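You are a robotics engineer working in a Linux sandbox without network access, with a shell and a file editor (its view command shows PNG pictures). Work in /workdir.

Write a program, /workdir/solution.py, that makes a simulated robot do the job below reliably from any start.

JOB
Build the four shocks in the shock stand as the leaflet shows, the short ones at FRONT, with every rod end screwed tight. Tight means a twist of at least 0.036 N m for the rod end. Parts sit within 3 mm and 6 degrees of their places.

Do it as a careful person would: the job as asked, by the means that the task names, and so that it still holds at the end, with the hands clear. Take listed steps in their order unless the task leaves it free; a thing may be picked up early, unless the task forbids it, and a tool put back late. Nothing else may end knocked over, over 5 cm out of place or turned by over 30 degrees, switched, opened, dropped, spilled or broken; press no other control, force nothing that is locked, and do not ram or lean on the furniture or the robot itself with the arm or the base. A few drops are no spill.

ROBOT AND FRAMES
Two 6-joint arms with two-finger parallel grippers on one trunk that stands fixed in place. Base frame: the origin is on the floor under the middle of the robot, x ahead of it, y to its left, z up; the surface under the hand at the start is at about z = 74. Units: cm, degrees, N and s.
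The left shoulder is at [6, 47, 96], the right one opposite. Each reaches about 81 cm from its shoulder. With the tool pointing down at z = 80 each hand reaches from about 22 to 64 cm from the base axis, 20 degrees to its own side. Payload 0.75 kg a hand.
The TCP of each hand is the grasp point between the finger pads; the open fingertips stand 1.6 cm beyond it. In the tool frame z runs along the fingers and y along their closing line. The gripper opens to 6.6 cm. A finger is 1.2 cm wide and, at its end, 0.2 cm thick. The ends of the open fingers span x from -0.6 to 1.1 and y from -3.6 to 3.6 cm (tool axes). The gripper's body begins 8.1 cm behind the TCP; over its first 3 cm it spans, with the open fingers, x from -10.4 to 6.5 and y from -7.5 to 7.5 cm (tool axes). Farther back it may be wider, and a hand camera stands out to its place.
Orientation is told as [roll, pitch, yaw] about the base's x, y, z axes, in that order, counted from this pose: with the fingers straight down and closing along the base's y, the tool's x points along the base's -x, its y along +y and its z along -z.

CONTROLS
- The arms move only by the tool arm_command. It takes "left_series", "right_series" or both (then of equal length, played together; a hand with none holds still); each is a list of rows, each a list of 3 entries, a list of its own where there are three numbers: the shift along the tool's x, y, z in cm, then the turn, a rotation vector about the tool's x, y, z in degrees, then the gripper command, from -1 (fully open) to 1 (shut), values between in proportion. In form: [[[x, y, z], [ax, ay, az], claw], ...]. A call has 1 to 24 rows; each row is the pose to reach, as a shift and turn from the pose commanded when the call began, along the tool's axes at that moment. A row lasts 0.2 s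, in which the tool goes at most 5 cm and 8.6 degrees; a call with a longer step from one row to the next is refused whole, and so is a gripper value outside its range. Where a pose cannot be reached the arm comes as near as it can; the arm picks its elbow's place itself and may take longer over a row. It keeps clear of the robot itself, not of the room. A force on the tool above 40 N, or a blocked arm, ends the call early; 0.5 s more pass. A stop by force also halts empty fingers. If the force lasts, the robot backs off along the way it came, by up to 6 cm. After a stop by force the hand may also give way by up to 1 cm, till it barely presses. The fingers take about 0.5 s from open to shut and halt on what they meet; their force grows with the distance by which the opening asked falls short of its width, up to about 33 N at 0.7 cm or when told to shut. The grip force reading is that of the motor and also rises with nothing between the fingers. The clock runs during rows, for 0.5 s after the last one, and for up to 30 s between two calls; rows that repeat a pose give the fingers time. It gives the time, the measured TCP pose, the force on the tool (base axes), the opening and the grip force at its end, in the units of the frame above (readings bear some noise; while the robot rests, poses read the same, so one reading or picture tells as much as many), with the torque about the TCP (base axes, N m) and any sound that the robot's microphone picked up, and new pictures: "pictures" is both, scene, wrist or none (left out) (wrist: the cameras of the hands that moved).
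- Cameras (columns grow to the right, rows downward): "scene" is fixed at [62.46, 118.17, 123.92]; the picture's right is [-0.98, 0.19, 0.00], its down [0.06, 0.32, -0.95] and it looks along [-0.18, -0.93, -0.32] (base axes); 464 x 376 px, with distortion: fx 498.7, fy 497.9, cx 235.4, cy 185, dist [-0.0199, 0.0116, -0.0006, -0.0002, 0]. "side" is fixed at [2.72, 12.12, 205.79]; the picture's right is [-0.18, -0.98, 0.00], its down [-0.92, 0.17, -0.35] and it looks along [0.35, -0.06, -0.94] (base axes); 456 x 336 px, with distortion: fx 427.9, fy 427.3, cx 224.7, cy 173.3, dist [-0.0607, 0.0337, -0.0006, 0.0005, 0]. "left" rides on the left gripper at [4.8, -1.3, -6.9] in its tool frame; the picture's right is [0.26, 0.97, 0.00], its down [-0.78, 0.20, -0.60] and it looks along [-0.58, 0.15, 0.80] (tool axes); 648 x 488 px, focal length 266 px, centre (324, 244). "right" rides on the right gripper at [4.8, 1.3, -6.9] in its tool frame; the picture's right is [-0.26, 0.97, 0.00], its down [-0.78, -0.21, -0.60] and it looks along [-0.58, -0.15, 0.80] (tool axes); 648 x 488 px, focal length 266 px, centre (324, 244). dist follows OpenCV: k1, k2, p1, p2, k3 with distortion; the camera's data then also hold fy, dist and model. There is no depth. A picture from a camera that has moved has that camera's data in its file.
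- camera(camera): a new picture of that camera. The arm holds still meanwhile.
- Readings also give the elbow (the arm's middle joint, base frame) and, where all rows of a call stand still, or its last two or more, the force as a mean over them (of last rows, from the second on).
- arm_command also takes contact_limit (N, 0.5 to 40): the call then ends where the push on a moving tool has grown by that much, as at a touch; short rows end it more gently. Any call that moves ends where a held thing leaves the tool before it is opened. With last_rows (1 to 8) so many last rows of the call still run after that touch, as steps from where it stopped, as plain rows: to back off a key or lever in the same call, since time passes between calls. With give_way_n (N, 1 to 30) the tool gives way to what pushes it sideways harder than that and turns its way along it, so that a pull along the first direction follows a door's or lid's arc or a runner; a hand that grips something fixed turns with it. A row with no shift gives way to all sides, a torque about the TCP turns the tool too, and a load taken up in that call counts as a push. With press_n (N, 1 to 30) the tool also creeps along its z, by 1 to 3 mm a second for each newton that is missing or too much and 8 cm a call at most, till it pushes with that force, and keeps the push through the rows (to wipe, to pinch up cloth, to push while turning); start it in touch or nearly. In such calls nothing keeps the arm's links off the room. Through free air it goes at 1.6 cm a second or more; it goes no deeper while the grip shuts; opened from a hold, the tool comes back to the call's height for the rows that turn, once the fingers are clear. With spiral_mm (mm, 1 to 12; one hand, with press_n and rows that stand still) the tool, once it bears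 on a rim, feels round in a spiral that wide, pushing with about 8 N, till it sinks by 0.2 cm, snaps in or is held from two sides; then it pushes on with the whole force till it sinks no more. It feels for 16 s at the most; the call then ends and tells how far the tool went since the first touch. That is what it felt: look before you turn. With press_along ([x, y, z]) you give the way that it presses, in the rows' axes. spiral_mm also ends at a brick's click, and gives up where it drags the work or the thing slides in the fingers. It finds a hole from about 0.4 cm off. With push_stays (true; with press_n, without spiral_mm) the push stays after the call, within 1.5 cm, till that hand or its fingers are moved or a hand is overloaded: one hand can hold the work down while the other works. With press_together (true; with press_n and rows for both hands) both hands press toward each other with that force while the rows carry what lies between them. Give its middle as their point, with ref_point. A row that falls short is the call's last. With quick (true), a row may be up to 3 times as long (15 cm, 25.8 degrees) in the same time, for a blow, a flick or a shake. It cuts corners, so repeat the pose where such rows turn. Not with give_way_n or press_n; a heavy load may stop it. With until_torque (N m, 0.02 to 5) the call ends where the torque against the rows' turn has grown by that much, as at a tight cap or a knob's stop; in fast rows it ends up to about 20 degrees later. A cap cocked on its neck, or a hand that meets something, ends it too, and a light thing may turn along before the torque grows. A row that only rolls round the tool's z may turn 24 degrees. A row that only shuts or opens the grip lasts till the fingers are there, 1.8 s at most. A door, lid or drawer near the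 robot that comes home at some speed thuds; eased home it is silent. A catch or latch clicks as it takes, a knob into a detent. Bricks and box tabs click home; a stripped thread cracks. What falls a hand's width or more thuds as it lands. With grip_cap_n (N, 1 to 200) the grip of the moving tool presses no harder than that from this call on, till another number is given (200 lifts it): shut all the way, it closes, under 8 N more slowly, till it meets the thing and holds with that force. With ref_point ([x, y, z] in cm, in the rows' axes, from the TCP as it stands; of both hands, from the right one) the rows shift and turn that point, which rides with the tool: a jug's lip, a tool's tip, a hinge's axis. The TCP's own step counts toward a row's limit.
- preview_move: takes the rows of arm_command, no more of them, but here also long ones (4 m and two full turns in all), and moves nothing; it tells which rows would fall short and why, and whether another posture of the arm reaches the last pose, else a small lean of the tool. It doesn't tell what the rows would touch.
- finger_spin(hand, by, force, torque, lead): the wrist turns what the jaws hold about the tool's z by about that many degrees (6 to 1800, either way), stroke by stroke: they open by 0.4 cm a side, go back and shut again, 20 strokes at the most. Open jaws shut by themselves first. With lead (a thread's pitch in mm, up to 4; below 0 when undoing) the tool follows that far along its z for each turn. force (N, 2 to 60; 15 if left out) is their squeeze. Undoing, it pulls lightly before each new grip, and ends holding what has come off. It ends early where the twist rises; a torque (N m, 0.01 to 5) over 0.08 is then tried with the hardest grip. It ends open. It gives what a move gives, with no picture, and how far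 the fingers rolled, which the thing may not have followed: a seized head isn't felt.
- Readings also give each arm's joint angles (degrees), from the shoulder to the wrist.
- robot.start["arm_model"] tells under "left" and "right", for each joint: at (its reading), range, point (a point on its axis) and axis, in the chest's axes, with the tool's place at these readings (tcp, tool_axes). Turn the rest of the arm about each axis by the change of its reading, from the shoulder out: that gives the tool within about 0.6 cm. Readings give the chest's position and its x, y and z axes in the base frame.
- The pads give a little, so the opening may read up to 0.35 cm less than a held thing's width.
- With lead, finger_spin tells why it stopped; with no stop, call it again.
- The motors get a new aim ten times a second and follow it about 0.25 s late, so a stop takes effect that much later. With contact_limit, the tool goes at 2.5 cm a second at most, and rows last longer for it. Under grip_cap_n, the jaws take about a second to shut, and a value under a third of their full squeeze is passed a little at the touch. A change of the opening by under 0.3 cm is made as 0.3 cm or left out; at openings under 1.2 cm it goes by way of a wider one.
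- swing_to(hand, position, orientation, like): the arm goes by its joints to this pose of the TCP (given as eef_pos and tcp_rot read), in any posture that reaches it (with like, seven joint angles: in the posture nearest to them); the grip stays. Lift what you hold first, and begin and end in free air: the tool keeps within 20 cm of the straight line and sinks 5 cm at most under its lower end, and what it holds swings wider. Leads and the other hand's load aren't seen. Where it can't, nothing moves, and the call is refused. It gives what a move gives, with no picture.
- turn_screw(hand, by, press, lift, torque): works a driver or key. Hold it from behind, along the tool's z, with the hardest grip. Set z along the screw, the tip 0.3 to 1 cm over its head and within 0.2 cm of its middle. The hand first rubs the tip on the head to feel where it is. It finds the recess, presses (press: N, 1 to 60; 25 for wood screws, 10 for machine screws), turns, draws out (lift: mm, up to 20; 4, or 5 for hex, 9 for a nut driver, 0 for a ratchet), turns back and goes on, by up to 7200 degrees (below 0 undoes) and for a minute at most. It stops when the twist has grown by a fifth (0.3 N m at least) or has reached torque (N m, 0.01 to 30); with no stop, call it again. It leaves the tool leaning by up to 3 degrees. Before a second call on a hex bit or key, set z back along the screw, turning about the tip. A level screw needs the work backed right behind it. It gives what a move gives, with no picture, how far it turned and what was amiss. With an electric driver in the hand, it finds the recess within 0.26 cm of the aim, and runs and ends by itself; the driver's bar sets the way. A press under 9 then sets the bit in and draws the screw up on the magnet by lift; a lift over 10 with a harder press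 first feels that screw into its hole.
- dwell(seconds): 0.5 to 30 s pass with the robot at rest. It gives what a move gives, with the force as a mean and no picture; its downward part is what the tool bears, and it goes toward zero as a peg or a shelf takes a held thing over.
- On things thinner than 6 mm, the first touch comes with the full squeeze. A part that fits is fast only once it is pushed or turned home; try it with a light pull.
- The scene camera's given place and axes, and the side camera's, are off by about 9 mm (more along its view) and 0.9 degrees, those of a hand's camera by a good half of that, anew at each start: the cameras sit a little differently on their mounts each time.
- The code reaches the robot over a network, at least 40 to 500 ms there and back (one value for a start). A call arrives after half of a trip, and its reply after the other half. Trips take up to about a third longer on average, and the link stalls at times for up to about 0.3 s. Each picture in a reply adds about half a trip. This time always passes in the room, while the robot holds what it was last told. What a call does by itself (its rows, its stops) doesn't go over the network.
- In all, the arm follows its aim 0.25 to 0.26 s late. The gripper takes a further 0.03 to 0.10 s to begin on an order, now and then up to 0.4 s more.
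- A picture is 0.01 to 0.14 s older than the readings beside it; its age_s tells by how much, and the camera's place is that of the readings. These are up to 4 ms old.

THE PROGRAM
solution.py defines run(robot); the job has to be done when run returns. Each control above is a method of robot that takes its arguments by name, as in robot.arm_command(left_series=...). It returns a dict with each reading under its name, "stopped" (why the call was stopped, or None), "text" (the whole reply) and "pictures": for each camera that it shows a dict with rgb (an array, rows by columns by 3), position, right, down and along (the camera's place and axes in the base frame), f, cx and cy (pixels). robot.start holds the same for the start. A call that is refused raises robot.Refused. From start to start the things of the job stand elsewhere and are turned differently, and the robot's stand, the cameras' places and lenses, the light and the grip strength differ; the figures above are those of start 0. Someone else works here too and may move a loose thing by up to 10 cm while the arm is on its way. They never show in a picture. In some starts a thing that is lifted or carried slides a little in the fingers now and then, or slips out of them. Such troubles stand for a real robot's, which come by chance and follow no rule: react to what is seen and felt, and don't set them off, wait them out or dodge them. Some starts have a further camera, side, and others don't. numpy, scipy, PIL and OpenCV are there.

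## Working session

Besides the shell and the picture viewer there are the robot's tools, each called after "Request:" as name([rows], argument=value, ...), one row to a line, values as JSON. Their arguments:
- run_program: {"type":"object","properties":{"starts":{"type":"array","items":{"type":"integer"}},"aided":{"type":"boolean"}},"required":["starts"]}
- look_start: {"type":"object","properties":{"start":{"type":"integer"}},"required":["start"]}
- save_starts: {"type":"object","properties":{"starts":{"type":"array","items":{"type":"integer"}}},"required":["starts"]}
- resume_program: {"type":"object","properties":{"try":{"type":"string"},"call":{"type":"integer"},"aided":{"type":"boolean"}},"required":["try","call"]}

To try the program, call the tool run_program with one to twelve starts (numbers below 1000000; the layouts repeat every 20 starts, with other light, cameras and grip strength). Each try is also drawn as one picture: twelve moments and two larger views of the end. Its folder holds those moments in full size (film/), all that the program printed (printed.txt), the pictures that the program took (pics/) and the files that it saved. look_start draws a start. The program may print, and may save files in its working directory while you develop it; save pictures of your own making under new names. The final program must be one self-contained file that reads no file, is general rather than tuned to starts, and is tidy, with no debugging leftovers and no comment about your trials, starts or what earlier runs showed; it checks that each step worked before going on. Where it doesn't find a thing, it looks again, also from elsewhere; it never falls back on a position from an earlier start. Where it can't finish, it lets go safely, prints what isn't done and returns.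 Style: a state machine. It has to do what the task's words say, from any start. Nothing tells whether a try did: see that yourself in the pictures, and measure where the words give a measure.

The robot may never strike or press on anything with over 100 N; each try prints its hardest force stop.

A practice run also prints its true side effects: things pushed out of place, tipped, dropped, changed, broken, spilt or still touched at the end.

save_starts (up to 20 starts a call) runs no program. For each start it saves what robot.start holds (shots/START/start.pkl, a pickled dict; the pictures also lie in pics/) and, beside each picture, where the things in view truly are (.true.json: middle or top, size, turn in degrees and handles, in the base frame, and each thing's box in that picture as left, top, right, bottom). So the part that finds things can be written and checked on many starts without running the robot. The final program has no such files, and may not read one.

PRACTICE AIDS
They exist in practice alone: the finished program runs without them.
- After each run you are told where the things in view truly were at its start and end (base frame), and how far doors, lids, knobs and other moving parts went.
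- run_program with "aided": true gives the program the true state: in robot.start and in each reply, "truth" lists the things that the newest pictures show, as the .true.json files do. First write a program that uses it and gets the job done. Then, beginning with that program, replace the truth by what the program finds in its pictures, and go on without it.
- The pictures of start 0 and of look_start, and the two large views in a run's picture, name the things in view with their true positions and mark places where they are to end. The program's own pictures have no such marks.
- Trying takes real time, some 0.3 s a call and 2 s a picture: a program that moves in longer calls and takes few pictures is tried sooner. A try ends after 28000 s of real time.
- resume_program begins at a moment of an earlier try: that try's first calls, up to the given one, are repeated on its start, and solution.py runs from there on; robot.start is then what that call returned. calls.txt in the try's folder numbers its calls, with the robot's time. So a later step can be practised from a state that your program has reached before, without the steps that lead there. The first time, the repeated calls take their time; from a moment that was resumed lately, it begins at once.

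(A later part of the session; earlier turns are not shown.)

View /workdir/v/all_left.png

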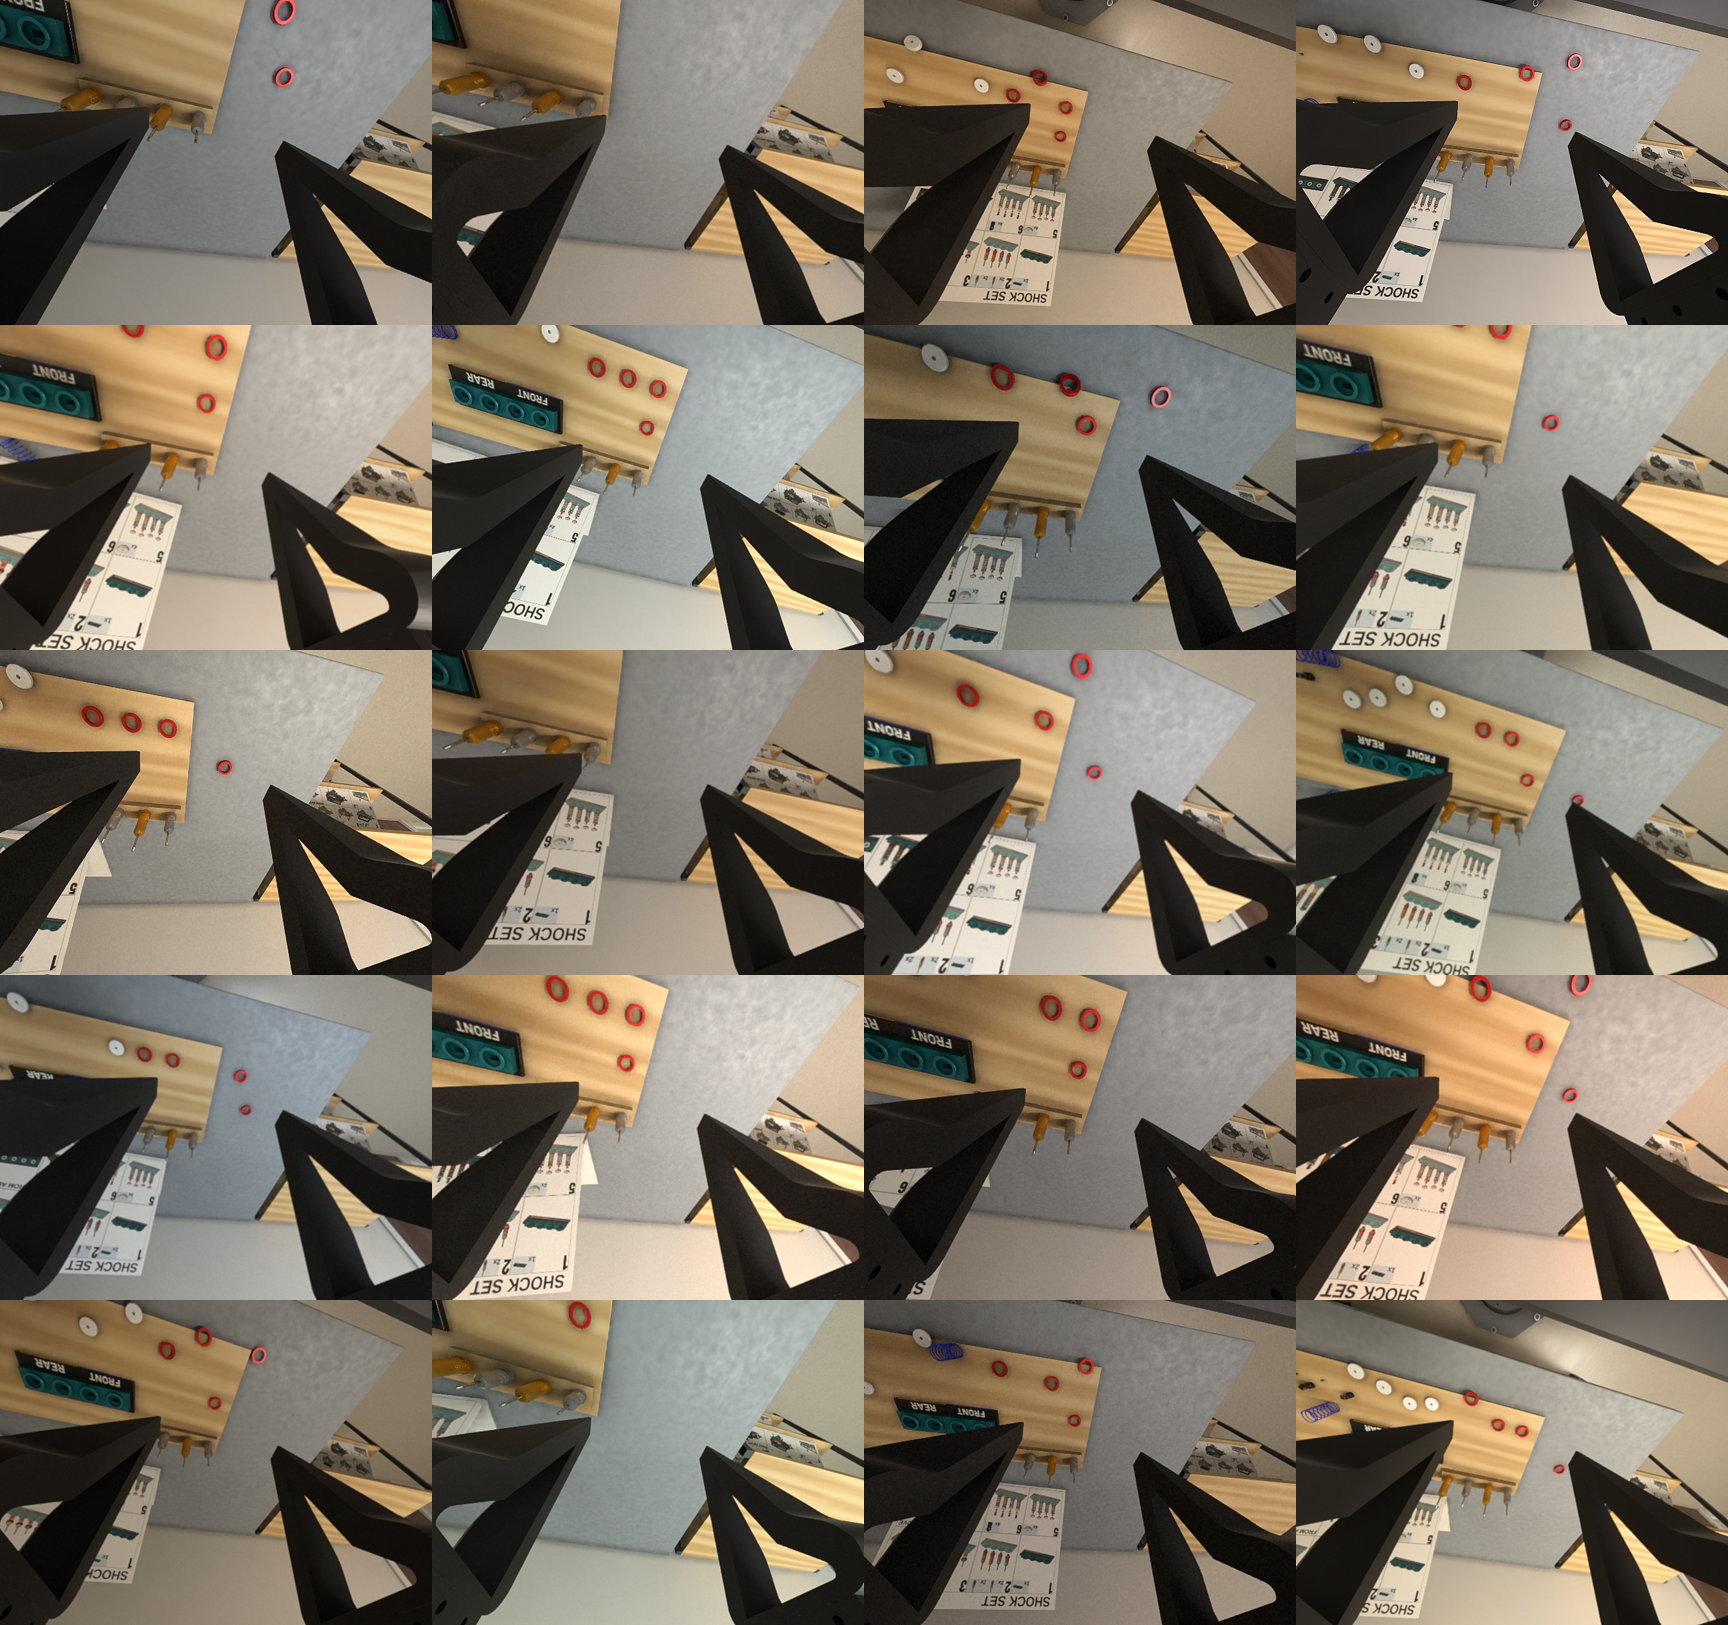

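```bash
mkdir -p /workdir/dev && cd /workdir && cat > dev/base.py <<'E'
import numpy as np, pickle, cv2
from scipy.spatial.transform import Rotation as Ro
np.set_printoptions(precision=3,suppress=True,linewidth=200)
R0=np.diag([-1.,1,-1])
def rpy(r): return Ro.from_euler('xyz',r,degrees=True).as_matrix()@R0
def torpy(R): return Ro.from_matrix(R@R0).as_euler('xyz',degrees=True)
def rv(v): return Ro.from_rotvec(np.radians(v)).as_matrix()
def tov(R): return np.degrees(Ro.from_matrix(R).as_rotvec())
class Bot:
    def __init__(s,robot):
        s.r=robot; s.last=robot.start; s.log=[]
        s.cmd={h:s.pose(h) for h in ('left','right')}
        s.claw={'left':-1,'right':-1}
    def pose(s,h): return np.array(s.last[h+'_eef_pos']),rpy(s.last[h+'_tcp_rot'])
    def rec(s,tag,rep):
        s.last=rep
        s.log.append((tag,{h:(s.cmd[h][0].copy(),s.cmd[h][1].copy()) for h in s.cmd},rep)); return rep
    def save(s): pickle.dump(s.log,open('log.pkl','wb'))
    def move(s,h,p,R=None,claw=None,step=3.0,astep=7,hold=1,tag='',**kw):
        p0,Rc=s.cmd[h]; R=Rc if R is None else R; p=np.array(p,float)
        if claw is not None: s.claw[h]=claw
        n=int(max(1,np.ceil(np.linalg.norm(p-p0)/step),np.ceil(np.linalg.norm(tov(Rc.T@R))/astep)))
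        w=tov(Rc.T@R)
        poses=[(p0+(p-p0)*i/n,Rc@rv(w*i/n)) for i in range(1,n+1)]+[(p,R)]*hold
        while poses:
            ch,poses=poses[:24],poses[24:]
            a,A=s.cmd[h]
            rows=[[(A.T@(q-a)).tolist(),tov(A.T@Q).tolist(),float(s.claw[h])] for q,Q in ch]
            rep=s.r.arm_command(**{h+'_series':rows},**kw)
            s.cmd[h]=ch[-1]
            s.rec(tag,rep)
            if rep['stopped']: print('STOP',rep['stopped']); break
        return rep
    def goto(s,h,p,R=None,it=2,**kw):
        R=s.cmd[h][1] if R is None else R
        s.move(h,p,R,**kw)
        for i in range(it):
            q,Q=s.pose(h)
            s.move(h,s.cmd[h][0]+p-q,R@Q.T@s.cmd[h][1])
    def pic(s,c,tag=''):
        return s.rec(tag,s.r.camera(camera=c))
    def show(s,h,tag=''):
        p,R=s.pose(h); L=s.last
        print(tag,h,'t',L['t'],'cmd',s.cmd[h][0],torpy(s.cmd[h][1]),'meas',p,torpy(R),'F',L[h+'_contact_force'],'op',L[h+'_opening'],L[h+'_finger_force'])
E
cat > dev/e1.py <<'E'
def run(robot):
    b=Bot(robot)
    print([k for k in robot.start]); print(robot.start.get('truth'))
    print([a for a in dir(robot) if not a.startswith('_')])
    b.rec('start',robot.start)
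    rep=b.move('right',b.cmd['right'][0],hold=2); print(rep['text']); b.show('right')
    for c in (-1,-.5,0,.5,1):
        b.move('right',b.cmd['right'][0],claw=c,hold=3); b.show('right'); b.pic('right','claw%g'%c)
    b.move('right',b.cmd['right'][0],claw=-1,hold=3)
    for p in [(40,-5,92),(44,-5,86),(44,-5,82),(44,-9,82),(44,-1,82),(33,-20,86),(33,-20,82),(33,4,80)]:
        b.move('right',p,rpy([0,0,0])); b.show('right','open'); 
        b.goto('right',np.array(p),rpy([0,0,0])); b.show('right','corr'); b.pic('right','look')
    b.move('right',(33,-5,95))
    for p in [(48,19,95),(48,19,90),(48,24,90)]:
        b.goto('left',np.array(p),rpy([0,0,0])); b.show('left','corr'); b.pic('left','look')
    for p,r in [((42,19,86),[0,-35,0]),((42,19,83),[0,-50,0])]:
        b.goto('left',np.array(p),rpy(r)); b.show('left','corr'); rep=b.pic('left','look')
    print(rep['text'])
    b.save()
E
cat dev/base.py dev/e1.py > solution.py
```

```text
(no output)
```

Request:
run_program(starts=[0], aided=true)

```text
start 0: the program ran to its end; ended at 92 s after 73 calls; force stops 0; side effects: none; picture: runs/002_start0/film.png
truly, at the start (base frame, cm): short damper middle [51.5, 16.2, 80.4], turned -90.0 degrees; spring collar middle [35.0, 35.7, 74.4], turned -95.0 degrees; short spring middle [57.3, -14.5, 77.0], turned 55.0 degrees; spring cup middle [33.5, 6.9, 75.3], turned -90.0 degrees; short damper middle [51.5, 27.2, 80.4], turned -65.0 degrees; spring collar middle [33.5, 20.4, 75.3], turned -90.0 degrees; short spring middle [37.5, -22.5, 77.9], turned 45.0 degrees; spring cup middle [30.0, 1.3, 75.3], turned 36.0 degrees; long damper middle [51.5, 10.7, 81.2], turned -110.0 degrees; spring collar middle [33.5, 14.6, 75.3], turned -90.0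 degrees; long spring middle [38.8, -27.4, 78.7], turned 71.0 degrees; spring cup middle [39.6, -16.2, 75.3], turned 1.0 degrees; long damper middle [51.5, 21.7, 81.2], turned -80.0 degrees; spring collar middle [42.5, 39.4, 74.4], turned -126.0 degrees; long spring middle [46.7, -30.3, 78.7], turned -114.0 degrees; spring cup middle [42.7, -20.5, 75.3], turned -87.0 degrees
truly, at the end (base frame, cm): short damper middle [51.5, 16.2, 80.4], turned -90.0 degrees; spring collar middle [35.0, 35.7, 74.4], turned -95.0 degrees; short spring middle [57.3, -14.5, 77.0], turned 55.0 degrees; spring cup middle [33.5, 6.9, 75.3], turned -90.0 degrees; short damper middle [51.5, 27.2, 80.4], turned -65.0 degrees; spring collar middle [33.5, 20.4, 75.3], turned -90.0 degrees; short spring middle [37.5, -22.5, 77.9], turned 45.0 degrees; spring cup middle [30.0, 1.3, 75.3], turned 36.0 degrees; long damper middle [51.5, 10.7, 81.2], turned -110.0 degrees; spring collar middle [33.5, 14.6, 75.3], turned -90.0 degrees; long spring middle [38.8, -27.4, 78.7], turned 71.0 degrees; spring cup middle [39.6, -16.2, 75.3], turned 1.0 degrees; long damper middle [51.5, 21.7, 81.2], turned -80.0 degrees; spring collar middle [42.5, 39.4, 74.4], turned -126.0 degrees; long spring middle [46.7, -30.3, 78.7], turned -114.0 degrees; spring cup middle [42.7, -20.5, 75.3], turned -87.0 degrees
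d [44. -5. 86.] [0. 0. 0.] meas [43.8  -5.18 86.31] [-0.2  0.2 -0.1] F [-9.3, -10.1, 0.3] op 6.6 0.1
corr right t 26.9 cmd [44.06 -4.99 85.77] [ 0.099 -0.3    0.2  ] meas [43.99 -4.99 85.23] [-0.2  0.3 -0.1] F [9.4, 9.6, -1.5] op 6.6 0.0
open right t 29.0 cmd [44. -5. 82.] [0. 0. 0.] meas [44.12 -4.86 82.75] [ 0.3 -0.2 -0.1] F [-3.1, -3.3, 2.3] op 6.6 0.1
corr right t 32.8 cmd [43.8  -5.28 81.23] [-0.798  0.602  0.194] meas [43.81 -5.18 81.62] [-0.4  0.6 -0.1] F [-8.5, -8.9, 1.2] op 6.6 0.1
open right t 34.8 cmd [44. -9. 82.] [0. 0. 0.] meas [43.83 -8.88 81.06] [-0.5  0.7 -0.2] F [9.3, 9.6, -3.3] op 6.6 0.0
corr right t 38.6 cmd [44.31 -9.17 82.93] [ 0.399 -1.001 -0.205] meas [43.91 -8.97 82.01] [0.1 0.2 0.3] F [6.8, 8.2, -2.8] op 6.6 0.1
open right t 40.8 cmd [44. -1. 82.] [0. 0. 0.] meas [44.04 -1.18 82.2 ] [-0.1  0.1  0.3] F [-10.5, -12.8, 0.2] op 6.6 0.0
corr right t 44.7 cmd [43.79 -0.84 81.74] [ 0.201 -0.199 -0.201] meas [44.05 -1.   81.62] [-0.2  0.2  0. ] F [6.6, 6.1, 0.2] op 6.6 0.0
open right t 47.9 cmd [ 33. -20.  86.] [0. 0. 0.] meas [ 33.11 -19.59  85.91] [0.2 0.4 0. ] F [5.3, 5.5, -2.2] op 6.6 0.0
corr right t 51.8 cmd [ 32.87 -20.43  86.15] [ 0.101 -0.598 -0.301] meas [ 32.88 -20.07  86.06] [ 0.2 -0.2  0.2] F [4.4, 5.5, -2.1] op 6.6 0.1
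open right t 53.7 cmd [ 33. -20.  82.] [0. 0. 0.] meas [ 33.26 -19.61  82.56] [ 0.7 -0.4 -0.1] F [0.9, 0.0, 1.7] op 6.6 0.0
corr right t 57.6 cmd [ 32.76 -20.53  81.39] [-0.999  0.402  0.193] meas [ 32.93 -20.09  81.95] [-0.1 -0.1  0.2] F [1.1, 0.7, 2.7] op 6.6 0.0
open right t 61.0 cmd [33.  4. 80.] [0. 0. 0.] meas [33.    3.94 80.23] [-0.1 -0.2  0.2] F [-5.8, -13.3, 1.9] op 6.6 0.0
corr right t 65.0 cmd [33.11  4.02 79.73] [ 0.2    0.101 -0.299] meas [32.94  4.04 79.89] [-0.1  0.2 -0. ] F [-8.5, -13.7, 1.4] op 6.6 0.0
corr left t 72.2 cmd [48.04 18.58 95.08] [-0.2    0.101  0.1  ] meas [48.07 18.98 95.05] [ 0.1 -0.1  0.2] F [-9.2, 6.1, -1.9] op 6.6 0.0
corr left t 76.7 cmd [47.77 19.11 89.41] [ 0.197  0.801 -0.298] meas [47.86 18.98 89.75] [-0.   0.3 -0.2] F [-0.4, -0.4, 2.1] op 6.6 0.0
corr left t 81.3 cmd [48.24 24.14 90.57] [-0.498 -0.602  0.006] meas [48.01 23.91 89.91] [-0.1 -0.2 -0.2] F [7.4, -5.3, -1.5] op 6.6 0.1
corr left t 86.5 cmd [41.68 18.65 86.31] [ -1.099 -34.895   0.5  ] meas [41.88 19.   85.79] [ -0.2 -34.6   0.5] F [1.6, -2.1, -4.3] op 6.6 0.0
corr left t 91.3 cmd [41.43 18.93 82.31] [  0.773 -49.193  -0.774] meas [41.71 19.15 82.69] [  0.6 -49.7  -0.1] F [-2.3, 4.7, 1.7] op 6.6 0.0
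taken
```

```bash
cd /workdir; ls runs/002_start0 runs/002_start0/pics | head -70; head -c 6000 runs/002_start0/printed.txt | cut -c1-700; head -5 runs/002_start0/calls.txt | cut -c1-300
```

```text
runs/002_start0:
calls.txt
film
film.png
log.pkl
pics
printed.txt
solution.py

runs/002_start0/pics:
000_left.json
000_left.png
000_right.json
000_right.png
000_scene.json
000_scene.png
000_side.json
000_side.png
003_right.json
003_right.png
006_right.json
006_right.png
008_right.json
008_right.png
010_right.json
010_right.png
013_right.json
013_right.png
020_right.json
020_right.png
026_right.json
026_right.png
032_right.json
032_right.png
038_right.json
038_right.png
044_right.json
044_right.png
050_right.json
050_right.png
056_right.json
056_right.png
062_right.json
062_right.png
068_left.json
068_left.png
073_left.json
073_left.png
078_left.json
078_left.png
083_left.json
083_left.png
088_left.json
088_left.png
['stopped', 'text', 't', 'left_eef_pos', 'left_tcp_rot', 'left_contact_force', 'left_torque', 'left_opening', 'left_finger_force', 'left_joint angles', 'left_elbow', 'right_eef_pos', 'right_tcp_rot', 'right_contact_force', 'right_torque', 'right_opening', 'right_finger_force', 'right_joint angles', 'right_elbow', 'chest position', 'chest axes', 'truth', 'pictures', 'arm_model']
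[{'name': 'short damper', 'centre': [51.5, 16.2, 80.4], 'size': [2.4, 2.4, 10.3], 'yaw': -90.0, 'tilt': 0, 'foot_top_z': [75.2, 85.6]}, {'name': 'spring collar', 'centre': [35.0, 35.7, 74.4], 'size': [2.9, 2.9, 0.8], 'yaw': -95.0, 'tilt': 0, 'foot_top_z': [74.0, 74.8]}, {'name': 'short spring', 'centre': [57.3, -14.5, 77.0], 'size': [2.6, 2.6, 6.0], 'yaw': 55.0, 'tilt': 0, 'foot_top_z': [74.0, 80.0]}, {'name': 'spring cup', 'centre': [33.5, 6.9, 75.3], 'size': [2.7, 2.7, 0.9], 'yaw': -90.0, 'tilt': 0, 'foot_top_z': [74.9, 75.8]}, {'name': 'short damper', 'centre': [51.5, 27.2, 80.4], 'size': [2.4, 2.4, 10.3], 'yaw': -65.0, 'tilt': 0, 'foot_top_z': [75.2, 85.6]}, {'name': 'spring collar', 'ce
['Refused', 'start']
t: 1.3
left_eef_pos: [44.29, 27.56, 99.29]
left_tcp_rot: [0.4, 0.9, -0.1]
left_contact_force: [1.7, -1.7, 1.5]
left_mean force: [2.16, -1.36, 0.82]
left_torque: [0.06, 0.1, -0.07]
left_opening: 6.6
left_finger_force: 0.0
left_joint angles: [26.9, 15.2, 0.0, 82.8, 0.0, 83.1, 26.7]
left_elbow: [18.11, 40.9, 123.41]
right_eef_pos: [34.61, -6.41, 98.97]
right_tcp_rot: [-0.9, 0.7, 0.4]
right_contact_force: [1.3, 4.0, 2.0]
right_mean force: [2.41, 3.54, 1.66]
right_torque: [-0.1, 0.0, -0.04]
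right_opening: 6.6
right_finger_force: 0.1
right_joint angles: [54.8, 29.7, 0.0, 60.6, 0.1, 90.8, 54.4]
right_elbow: [17.61, -30.6, 119.09]
right joints allow a turn about the tool's z of: [120.0, -230.0]
chest position: [0.01, 0.02, 96.0]
chest axes: [[1.0, 0.0, 0.0], [0.0, 1.0, 0.0], [0.0, 0.0, 1.0]]
 right t 1.3 cmd [34.6  -6.45 98.98] [-1.   0.7  0.4] meas [34.61 -6.41 98.97] [-0.9  0.7  0.4] F [1.3, 4.0, 2.0] op 6.6 0.1
 right t 3.0 cmd [34.6  -6.45 98.98] [-1.   0.7  0.4] meas [34.61 -6.42 98.96] [-0.9  0.7  0.4] F [2.1, 3.9, 1.1] op 6.6 0.1
 right t 5.4 cmd [34.6  -6.45 98.98] [-1.   0.7  0.4] meas [34.6  -6.41 98.96] [-0.8  0.8  0.4] F [0.1, 1.2, 0.1] op 5.01 0.1
 right t 7.9 cmd [34.6  -6.45 98.98] [-1.   0.7  0.4] meas [34.63 -6.45 99.07] [-0.9  0.6  0.4] F [2.0, 3.4, 2.0] op 3.3 0.1
 right t 10.3 cmd [34.6  -6.45 98.98] [-1.   0.7  0.4] meas [34.64 -6.4  99.03] [-0.8  0.6  0.4] F [4.7, 6.0, 3.4] op 1.59 0.1
 right t 12.7 cmd [34.6  -6.45 98.98] [-1.   0.7  0.4] meas [34.58 -6.5  99.  ] [-1.1  0.8  0.4] F [-2.8, -4.5, -1.8] op 0.0 25.8
open right t 17.0 cmd [40. -5. 92.] [0. 0. 0.] meas [39.74 -5.06 92.27] [ 0.   0.2 -0.2] F [-8.6, -10.3, -0.9] op 6.6 0.1
corr right t 20.9 cmd [40.36 -5.02 91.77] [-0.001 -0.2    0.3  ] meas [40.04 -4.94 91.98] [0.1 0.  0.4] F [-7.2, -6.5, -0.2] op 6.6 0.1
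open right t 23.1 cmd [44. -5. 86.] [0. 0. 0.] meas [43.8  -5.18 86.31] [-0.2  0.2 -0.1] F [-9.3, -10.1, 0.3] op 6.6 0.1
corr right t 26.9 cmd [44.06 -4.99 85.77] [ 0.099 -0.3    0.2  ] meas [43.99 -4.99 85.23] [-0.2  0.3 -0.1] F [9.4, 9.6, -1.5] op 6.6 0.0
open right t 29.0 cmd [44. -5. 82.] [0. 0. 0.] meas [44.12 -4.86 82.75] [ 0.3 -0.2 -0.1] F [-3.1, -3.3, 2.3] op 6.6 0.1
corr right t 32.8 cmd [43.8  -5.28 81.23] [-0.798  0.602  0.194] meas [43.81 -5.18 81.62] [-0.4  0.6 -0.1] F [-8.5, -8.9, 1.2] op 6.6 0.1
open right t 34.8 cmd [44. -9. 82.] [0. 0. 0.] meas [43.83 -8.88 81.06] [-0.5  0.7 -0.2] F [9.3, 9.6, -3.3] op 6.6 0.0
corr right t 38.6 cmd [44.31 -9.17 82.93] [ 0.399 -1.001 -0.205] meas [43.91 -8.97 82.01] [0.1 0.2 0.3] F [6.8, 8.2, -2.8] op 6.6 0.1
open right t 40.8 cmd [44. -1. 82.] [0. 0. 0.] meas [44.04 -1.18 82.2 ] [-0.1  0.1  0.3] F [-10.5, -12.8, 0.2] op 6.6 0.0
corr right t 44.7 cmd [43.79 -0.84 81.74] [ 0.201 -0.199 -0.201] meas [44.05 -1.   81.62] [-0.2  0.2  0. ] F [6.6, 6.1, 0.2] op 6.6 0.0
open right t 47.9 cmd [ 33. -20.  86.] [0. 0. 0.] meas [ 33.11 -19.59  85.91] [0.2 0.4 0. ] F [5.3, 5.5, -2.2] op 6.6 0.0
corr right t 51.8 cmd [ 32.87 -20.43  86.15] [ 0.101 -0.598 -0.301] meas [ 32.88 -20.07  86.06] [ 0.2 -0.2  0.2] F [4.4, 5.5, -2.1] op 6.6 0.1
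open right t 53.7 cmd [ 33. -20.  82.] [0. 0. 0.] meas [ 33.26 -19.61  82.56] [ 0.7 -0.4 -0.1] F [0.9, 0.0, 1.7] op 6.6 0.0
corr right t 57.6 cmd [ 32.76 -20.53  81.39] [-0.999  0.402  0.193] meas [ 32.93 -20.09  81.95] [-0.1 -0.1  0.2] F [1.1, 0.7, 2.7] op 6.6 0.0
open right t 61.0 cmd [33.  4. 80.] [0. 0. 0.] meas [33.    3.94 80.23] [-0.1 -0.2  0.2
1 1.3 s arm_command
2 3.0 s arm_command
3 3.4 s camera
4 5.4 s arm_command
5 5.8 s camera
```

```bash
cd /workdir; cat > dev/mont.py <<'E'
import sys
from PIL import Image, ImageDraw
def mont(files,out,cols=3,scale=1.0,crop=None):
    ims=[]
    for f in files:
        im=Image.open(f).convert('RGB')
        if crop: im=im.crop(crop)
        im=im.resize((int(im.width*scale),int(im.height*scale)),Image.LANCZOS)
        ImageDraw.Draw(im).text((3,3),f.split('/')[-1],fill=(255,255,0)); ims.append(im)
    w=max(i.width for i in ims);h=max(i.height for i in ims)
    W=Image.new('RGB',(w*cols,h*((len(ims)+cols-1)//cols)))
    for i,im in enumerate(ims): W.paste(im,((i%cols)*w,(i//cols)*h))
    W.save(out)
if __name__=='__main__':
    import argparse
    a=argparse.ArgumentParser(); a.add_argument('files',nargs='+'); a.add_argument('-o',default='/workdir/v/m.png'); a.add_argument('-c',type=int,default=3); a.add_argument('-s',type=float,default=1); a.add_argument('-k',default=None)
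    a=a.parse_args(); mont(a.files,a.o,a.c,a.s,tuple(map(int,a.k.split(','))) if a.k else None)
E
cd runs/002_start0/pics; python3 /workdir/dev/mont.py 003_right.png 008_right.png 013_right.png 032_right.png 056_right.png 062_right.png 073_left.png 083_left.png 088_left.png
```

```text
(no output)
```

View /workdir/v/m.png

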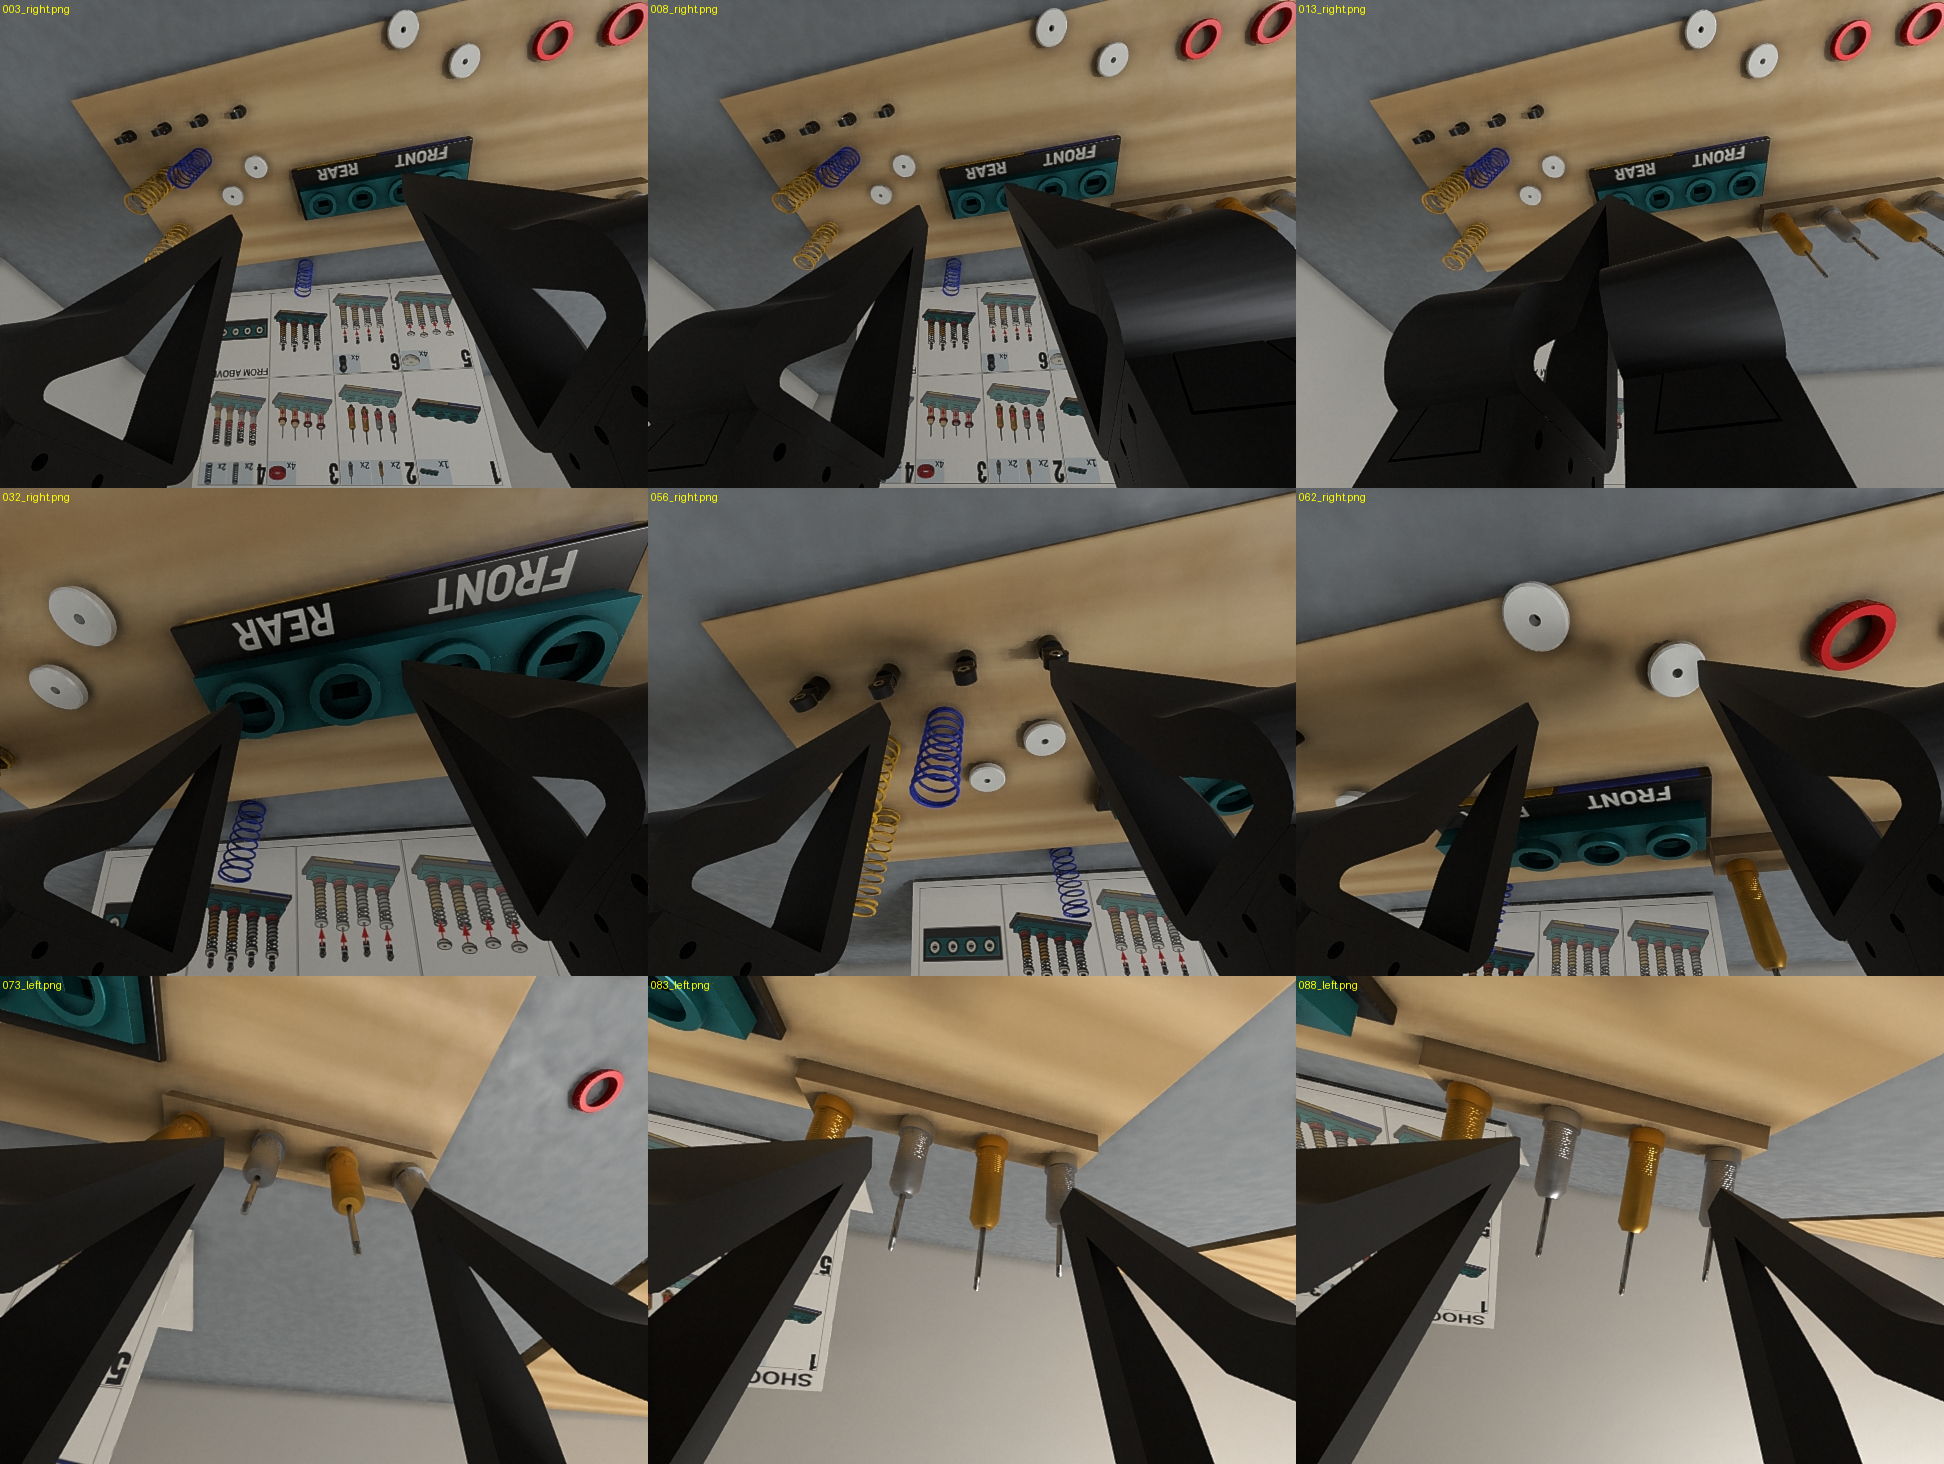

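```bash
cd /workdir/runs/002_start0/pics; python3 - <<'E'
from PIL import Image
a=Image.open('032_right.png').crop((160,30,648,260)).resize((1464,690),Image.BICUBIC)
b=Image.open('056_right.png').crop((120,120,440,330)).resize((960,630),Image.BICUBIC)
c=Image.open('088_left.png').crop((110,50,490,330)).resize((950,700),Image.BICUBIC)
W=Image.new('RGB',(1910,1390));W.paste(a,(0,0));W.paste(b,(0,690));W.paste(c,(960,690))
W.paste(Image.open('062_right.png').crop((190,80,420,220)).resize((446,272),Image.BICUBIC),(1464,0))
W.paste(Image.open('062_right.png').crop((490,90,620,200)).resize((446,377),Image.BICUBIC),(1464,272))
W.point(lambda v:int(255*(v/255)**.7)).save('/workdir/v/m.png')
E
```

```text
(no output)
```

View /workdir/v/m.png

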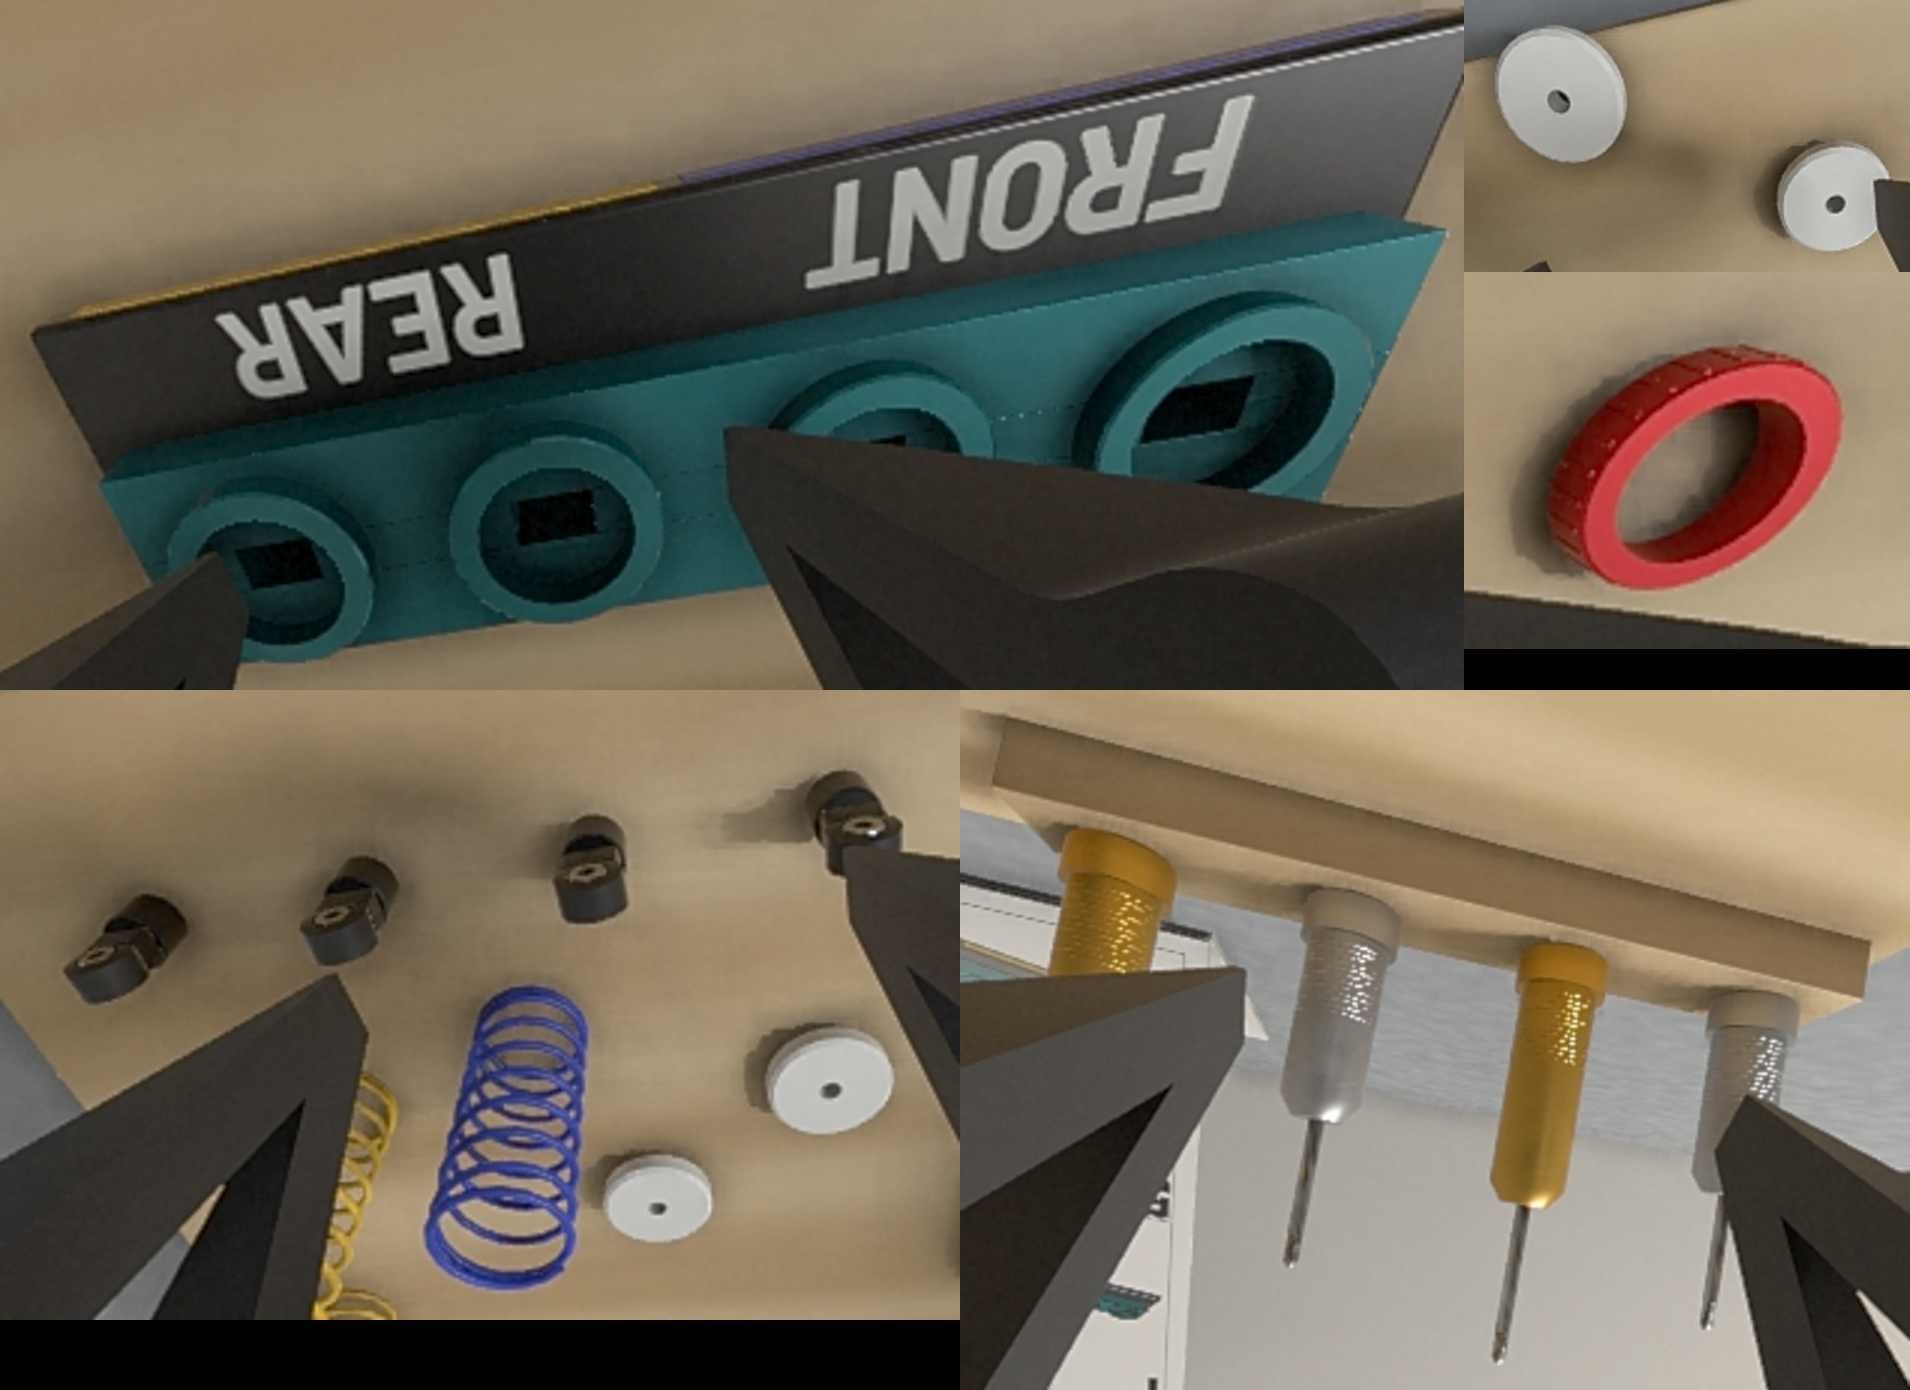

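```bash
cd /workdir; cat > dev/util.py <<'E'
import numpy as np, json, cv2, pickle
from scipy.spatial.transform import Rotation as Ro
np.set_printoptions(precision=3,suppress=True,linewidth=200)
def loadpic(path):
    j=json.load(open(path[:-4]+'.json')); j={k:(np.array(v) if isinstance(v,list) else v) for k,v in j.items()}
    j['rgb']=cv2.imread(path)[:,:,::-1].copy(); return j
def camR(c): 
    R=np.array([c['right'],c['down'],c['along']]).T
    u,_,v=np.linalg.svd(R); return u@v
def zoom(img,box,k,out,grid=10,gamma=.7):
    x0,y0,x1,y1=box
    z=cv2.resize(img[y0:y1,x0:x1],None,fx=k,fy=k,interpolation=cv2.INTER_CUBIC)
    z=(255*(z/255.)**gamma).astype(np.uint8)
    if out: cv2.imwrite(out,z[:,:,::-1])
    return z
E
python3 - <<'E'
import sys; sys.path.insert(0,'/workdir/dev')
from util import *
c=loadpic('runs/002_start0/pics/032_right.png')
R=camR(c)
def bp(u,v,z,c=c):
    R=camR(c); d=R@np.array([(u-324)/265.9,(v-244)/265.9,1]); return c['position']+d*(z-c['position'][2])/d[2]
print(c['position'])
for n,(u,v),z in [('plate corner rear',(160+33/3,30+330/3),75.5),('block rear',(160+100/3,30+483/3),76.8),('block front',(160+1448/3,30+230/3),76.8),('s4',(160+270/3,30+578/3),77.5),('s3',(160+557/3,30+528/3),77.5),('s1',(160+1235/3,30+415/3),77.5),('cup',(79,131),75.8),('cup',(55,202),75.8)]:
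    print(n,bp(u,v,z))
c=loadpic('runs/002_start0/pics/003_right.png')
for n,(u,v),z in [('board',(72,101),74.9),('cup',(404,30),75.8),('cup',(465,62),75.8),('cup',(256,167),75.8),('cup',(233,196),75.8),('collar',(554,40),75.7),('plate',(292,171),75.5),('plate',(472,138),75.5),('s4',(322,206),77.5),('s3',(362,199),77.5),('re',(240,111),74.9),('re',(131,136),74.9)]:
    print(n,bp(u,v,z,c))
E
```

```text
[39.19 -3.86 88.72]
plate corner rear [ 40.657 -12.023  75.5  ]
block rear [ 42.897 -11.572  76.8  ]
block front [44.221  7.822 76.8  ]
s4 [44.91  -9.305 77.5  ]
s3 [45.201 -4.525 77.5  ]
s1 [45.876  5.222 77.5  ]
cup [ 39.174 -15.748  75.8  ]
cup [ 41.862 -19.919  75.8  ]
board [ 27.434 -32.585  74.9  ]
cup [30.274  1.558 75.8  ]
cup [34.051  6.857 75.8  ]
cup [ 38.599 -16.111  75.8  ]
cup [ 41.356 -20.4    75.8  ]
collar [34.337 14.467 75.7  ]
plate [ 40.185 -12.242  75.5  ]
plate [41.446  8.057 75.5  ]
s4 [44.539 -9.648 77.5  ]
s3 [44.779 -4.826 77.5  ]
re [ 32.738 -15.674  74.9  ]
re [ 32.037 -28.826  74.9  ]
```

```bash
cd /workdir; cat > dev/kin0.py <<'E'
import numpy as np
from scipy.spatial.transform import Rotation as Ro
def fk(m,chest,q):
    p=np.array(m['tcp']); R=np.array(m['tool_axes']).T
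    for j in reversed(range(7)):
        a=np.array(m['axis'][j]); 
        if not a.any(): continue
        Q=Ro.from_rotvec(a/np.linalg.norm(a)*np.radians(q[j]-m['at'][j])).as_matrix(); o=np.array(m['point'][j])
        p=o+Q@(p-o); R=Q@R
    return p+chest,R
E
python3 - <<'E'
import sys; sys.path.insert(0,'/workdir/dev')
from util import *; from kin0 import fk; from base import rpy,tov
L=pickle.load(open('runs/002_start0/log.pkl','rb'))
M=L[0][2]['arm_model']
for h in ('left','right'):
    m=M[h]
    p,R=fk(m,np.zeros(3),np.zeros(7)); print(h,'zero',p,R.T)
    P=np.array(m['point']);print(np.linalg.norm(P[3]-P[1]),np.linalg.norm(P[5]-P[3]),np.linalg.norm(m['tcp']-P[5]), np.array(m['tool_axes'])@(m['tcp']-P[5]))
for tag,cmd,r in L:
    for h,c in r['pictures'].items():
        if h in M:
            p,R=fk(M[h],np.array([0,0,96]),r[h+'_joint angles']); Rr=rpy(r[h+'_tcp_rot']); pr=np.array(r[h+'_eef_pos'])
            print(h,r[h+'_joint angles'],pr-p,tov(R.T@Rr),'cam',R.T@(c['position']-p),Rr.T@(c['position']-pr),tov(R.T@camR(c)))
print([ (k,type(v)) for k,v in L[-2][2].items()]); print(L[-1][2].keys())
E
```

```text
left zero [11.947 46.997 79.975] [[ 1.    -0.001  0.001]
 [ 0.001  1.     0.   ]
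 [-0.001  0.     1.   ]]
30.58752196566436 29.99900831694275 19.974426149454207 [ 0.007  0.001 19.975]
right zero [ 11.943 -47.004  79.985] [[ 1.     0.001  0.001]
 [-0.001  1.    -0.   ]
 [-0.001  0.     1.   ]]
30.585151626238506 30.009098620251827 19.974759072389332 [ 0.009 -0.003 19.975]
right [54.8, 29.7, 0.0, 60.6, 0.1, 91.0, 54.4] [ 0.037  0.017 -0.004] [-0.003 -0.098 -0.052] cam [ 4.673  1.252 -7.045] [ 4.697  1.239 -7.056] [-25.749 -33.441 100.782]
left [26.9, 15.2, 0.0, 82.8, 0.0, 83.3, 26.7] [ 0.002 -0.01   0.05 ] [ 0.089 -0.012 -0.05 ] cam [ 4.819 -1.312 -6.912] [ 4.82  -1.308 -6.86 ] [-31.095 -24.128  72.417]Traceback (most recent call last):
  File "<stdin>", line 12, in <module>
KeyError: 'right_joint angles'
```

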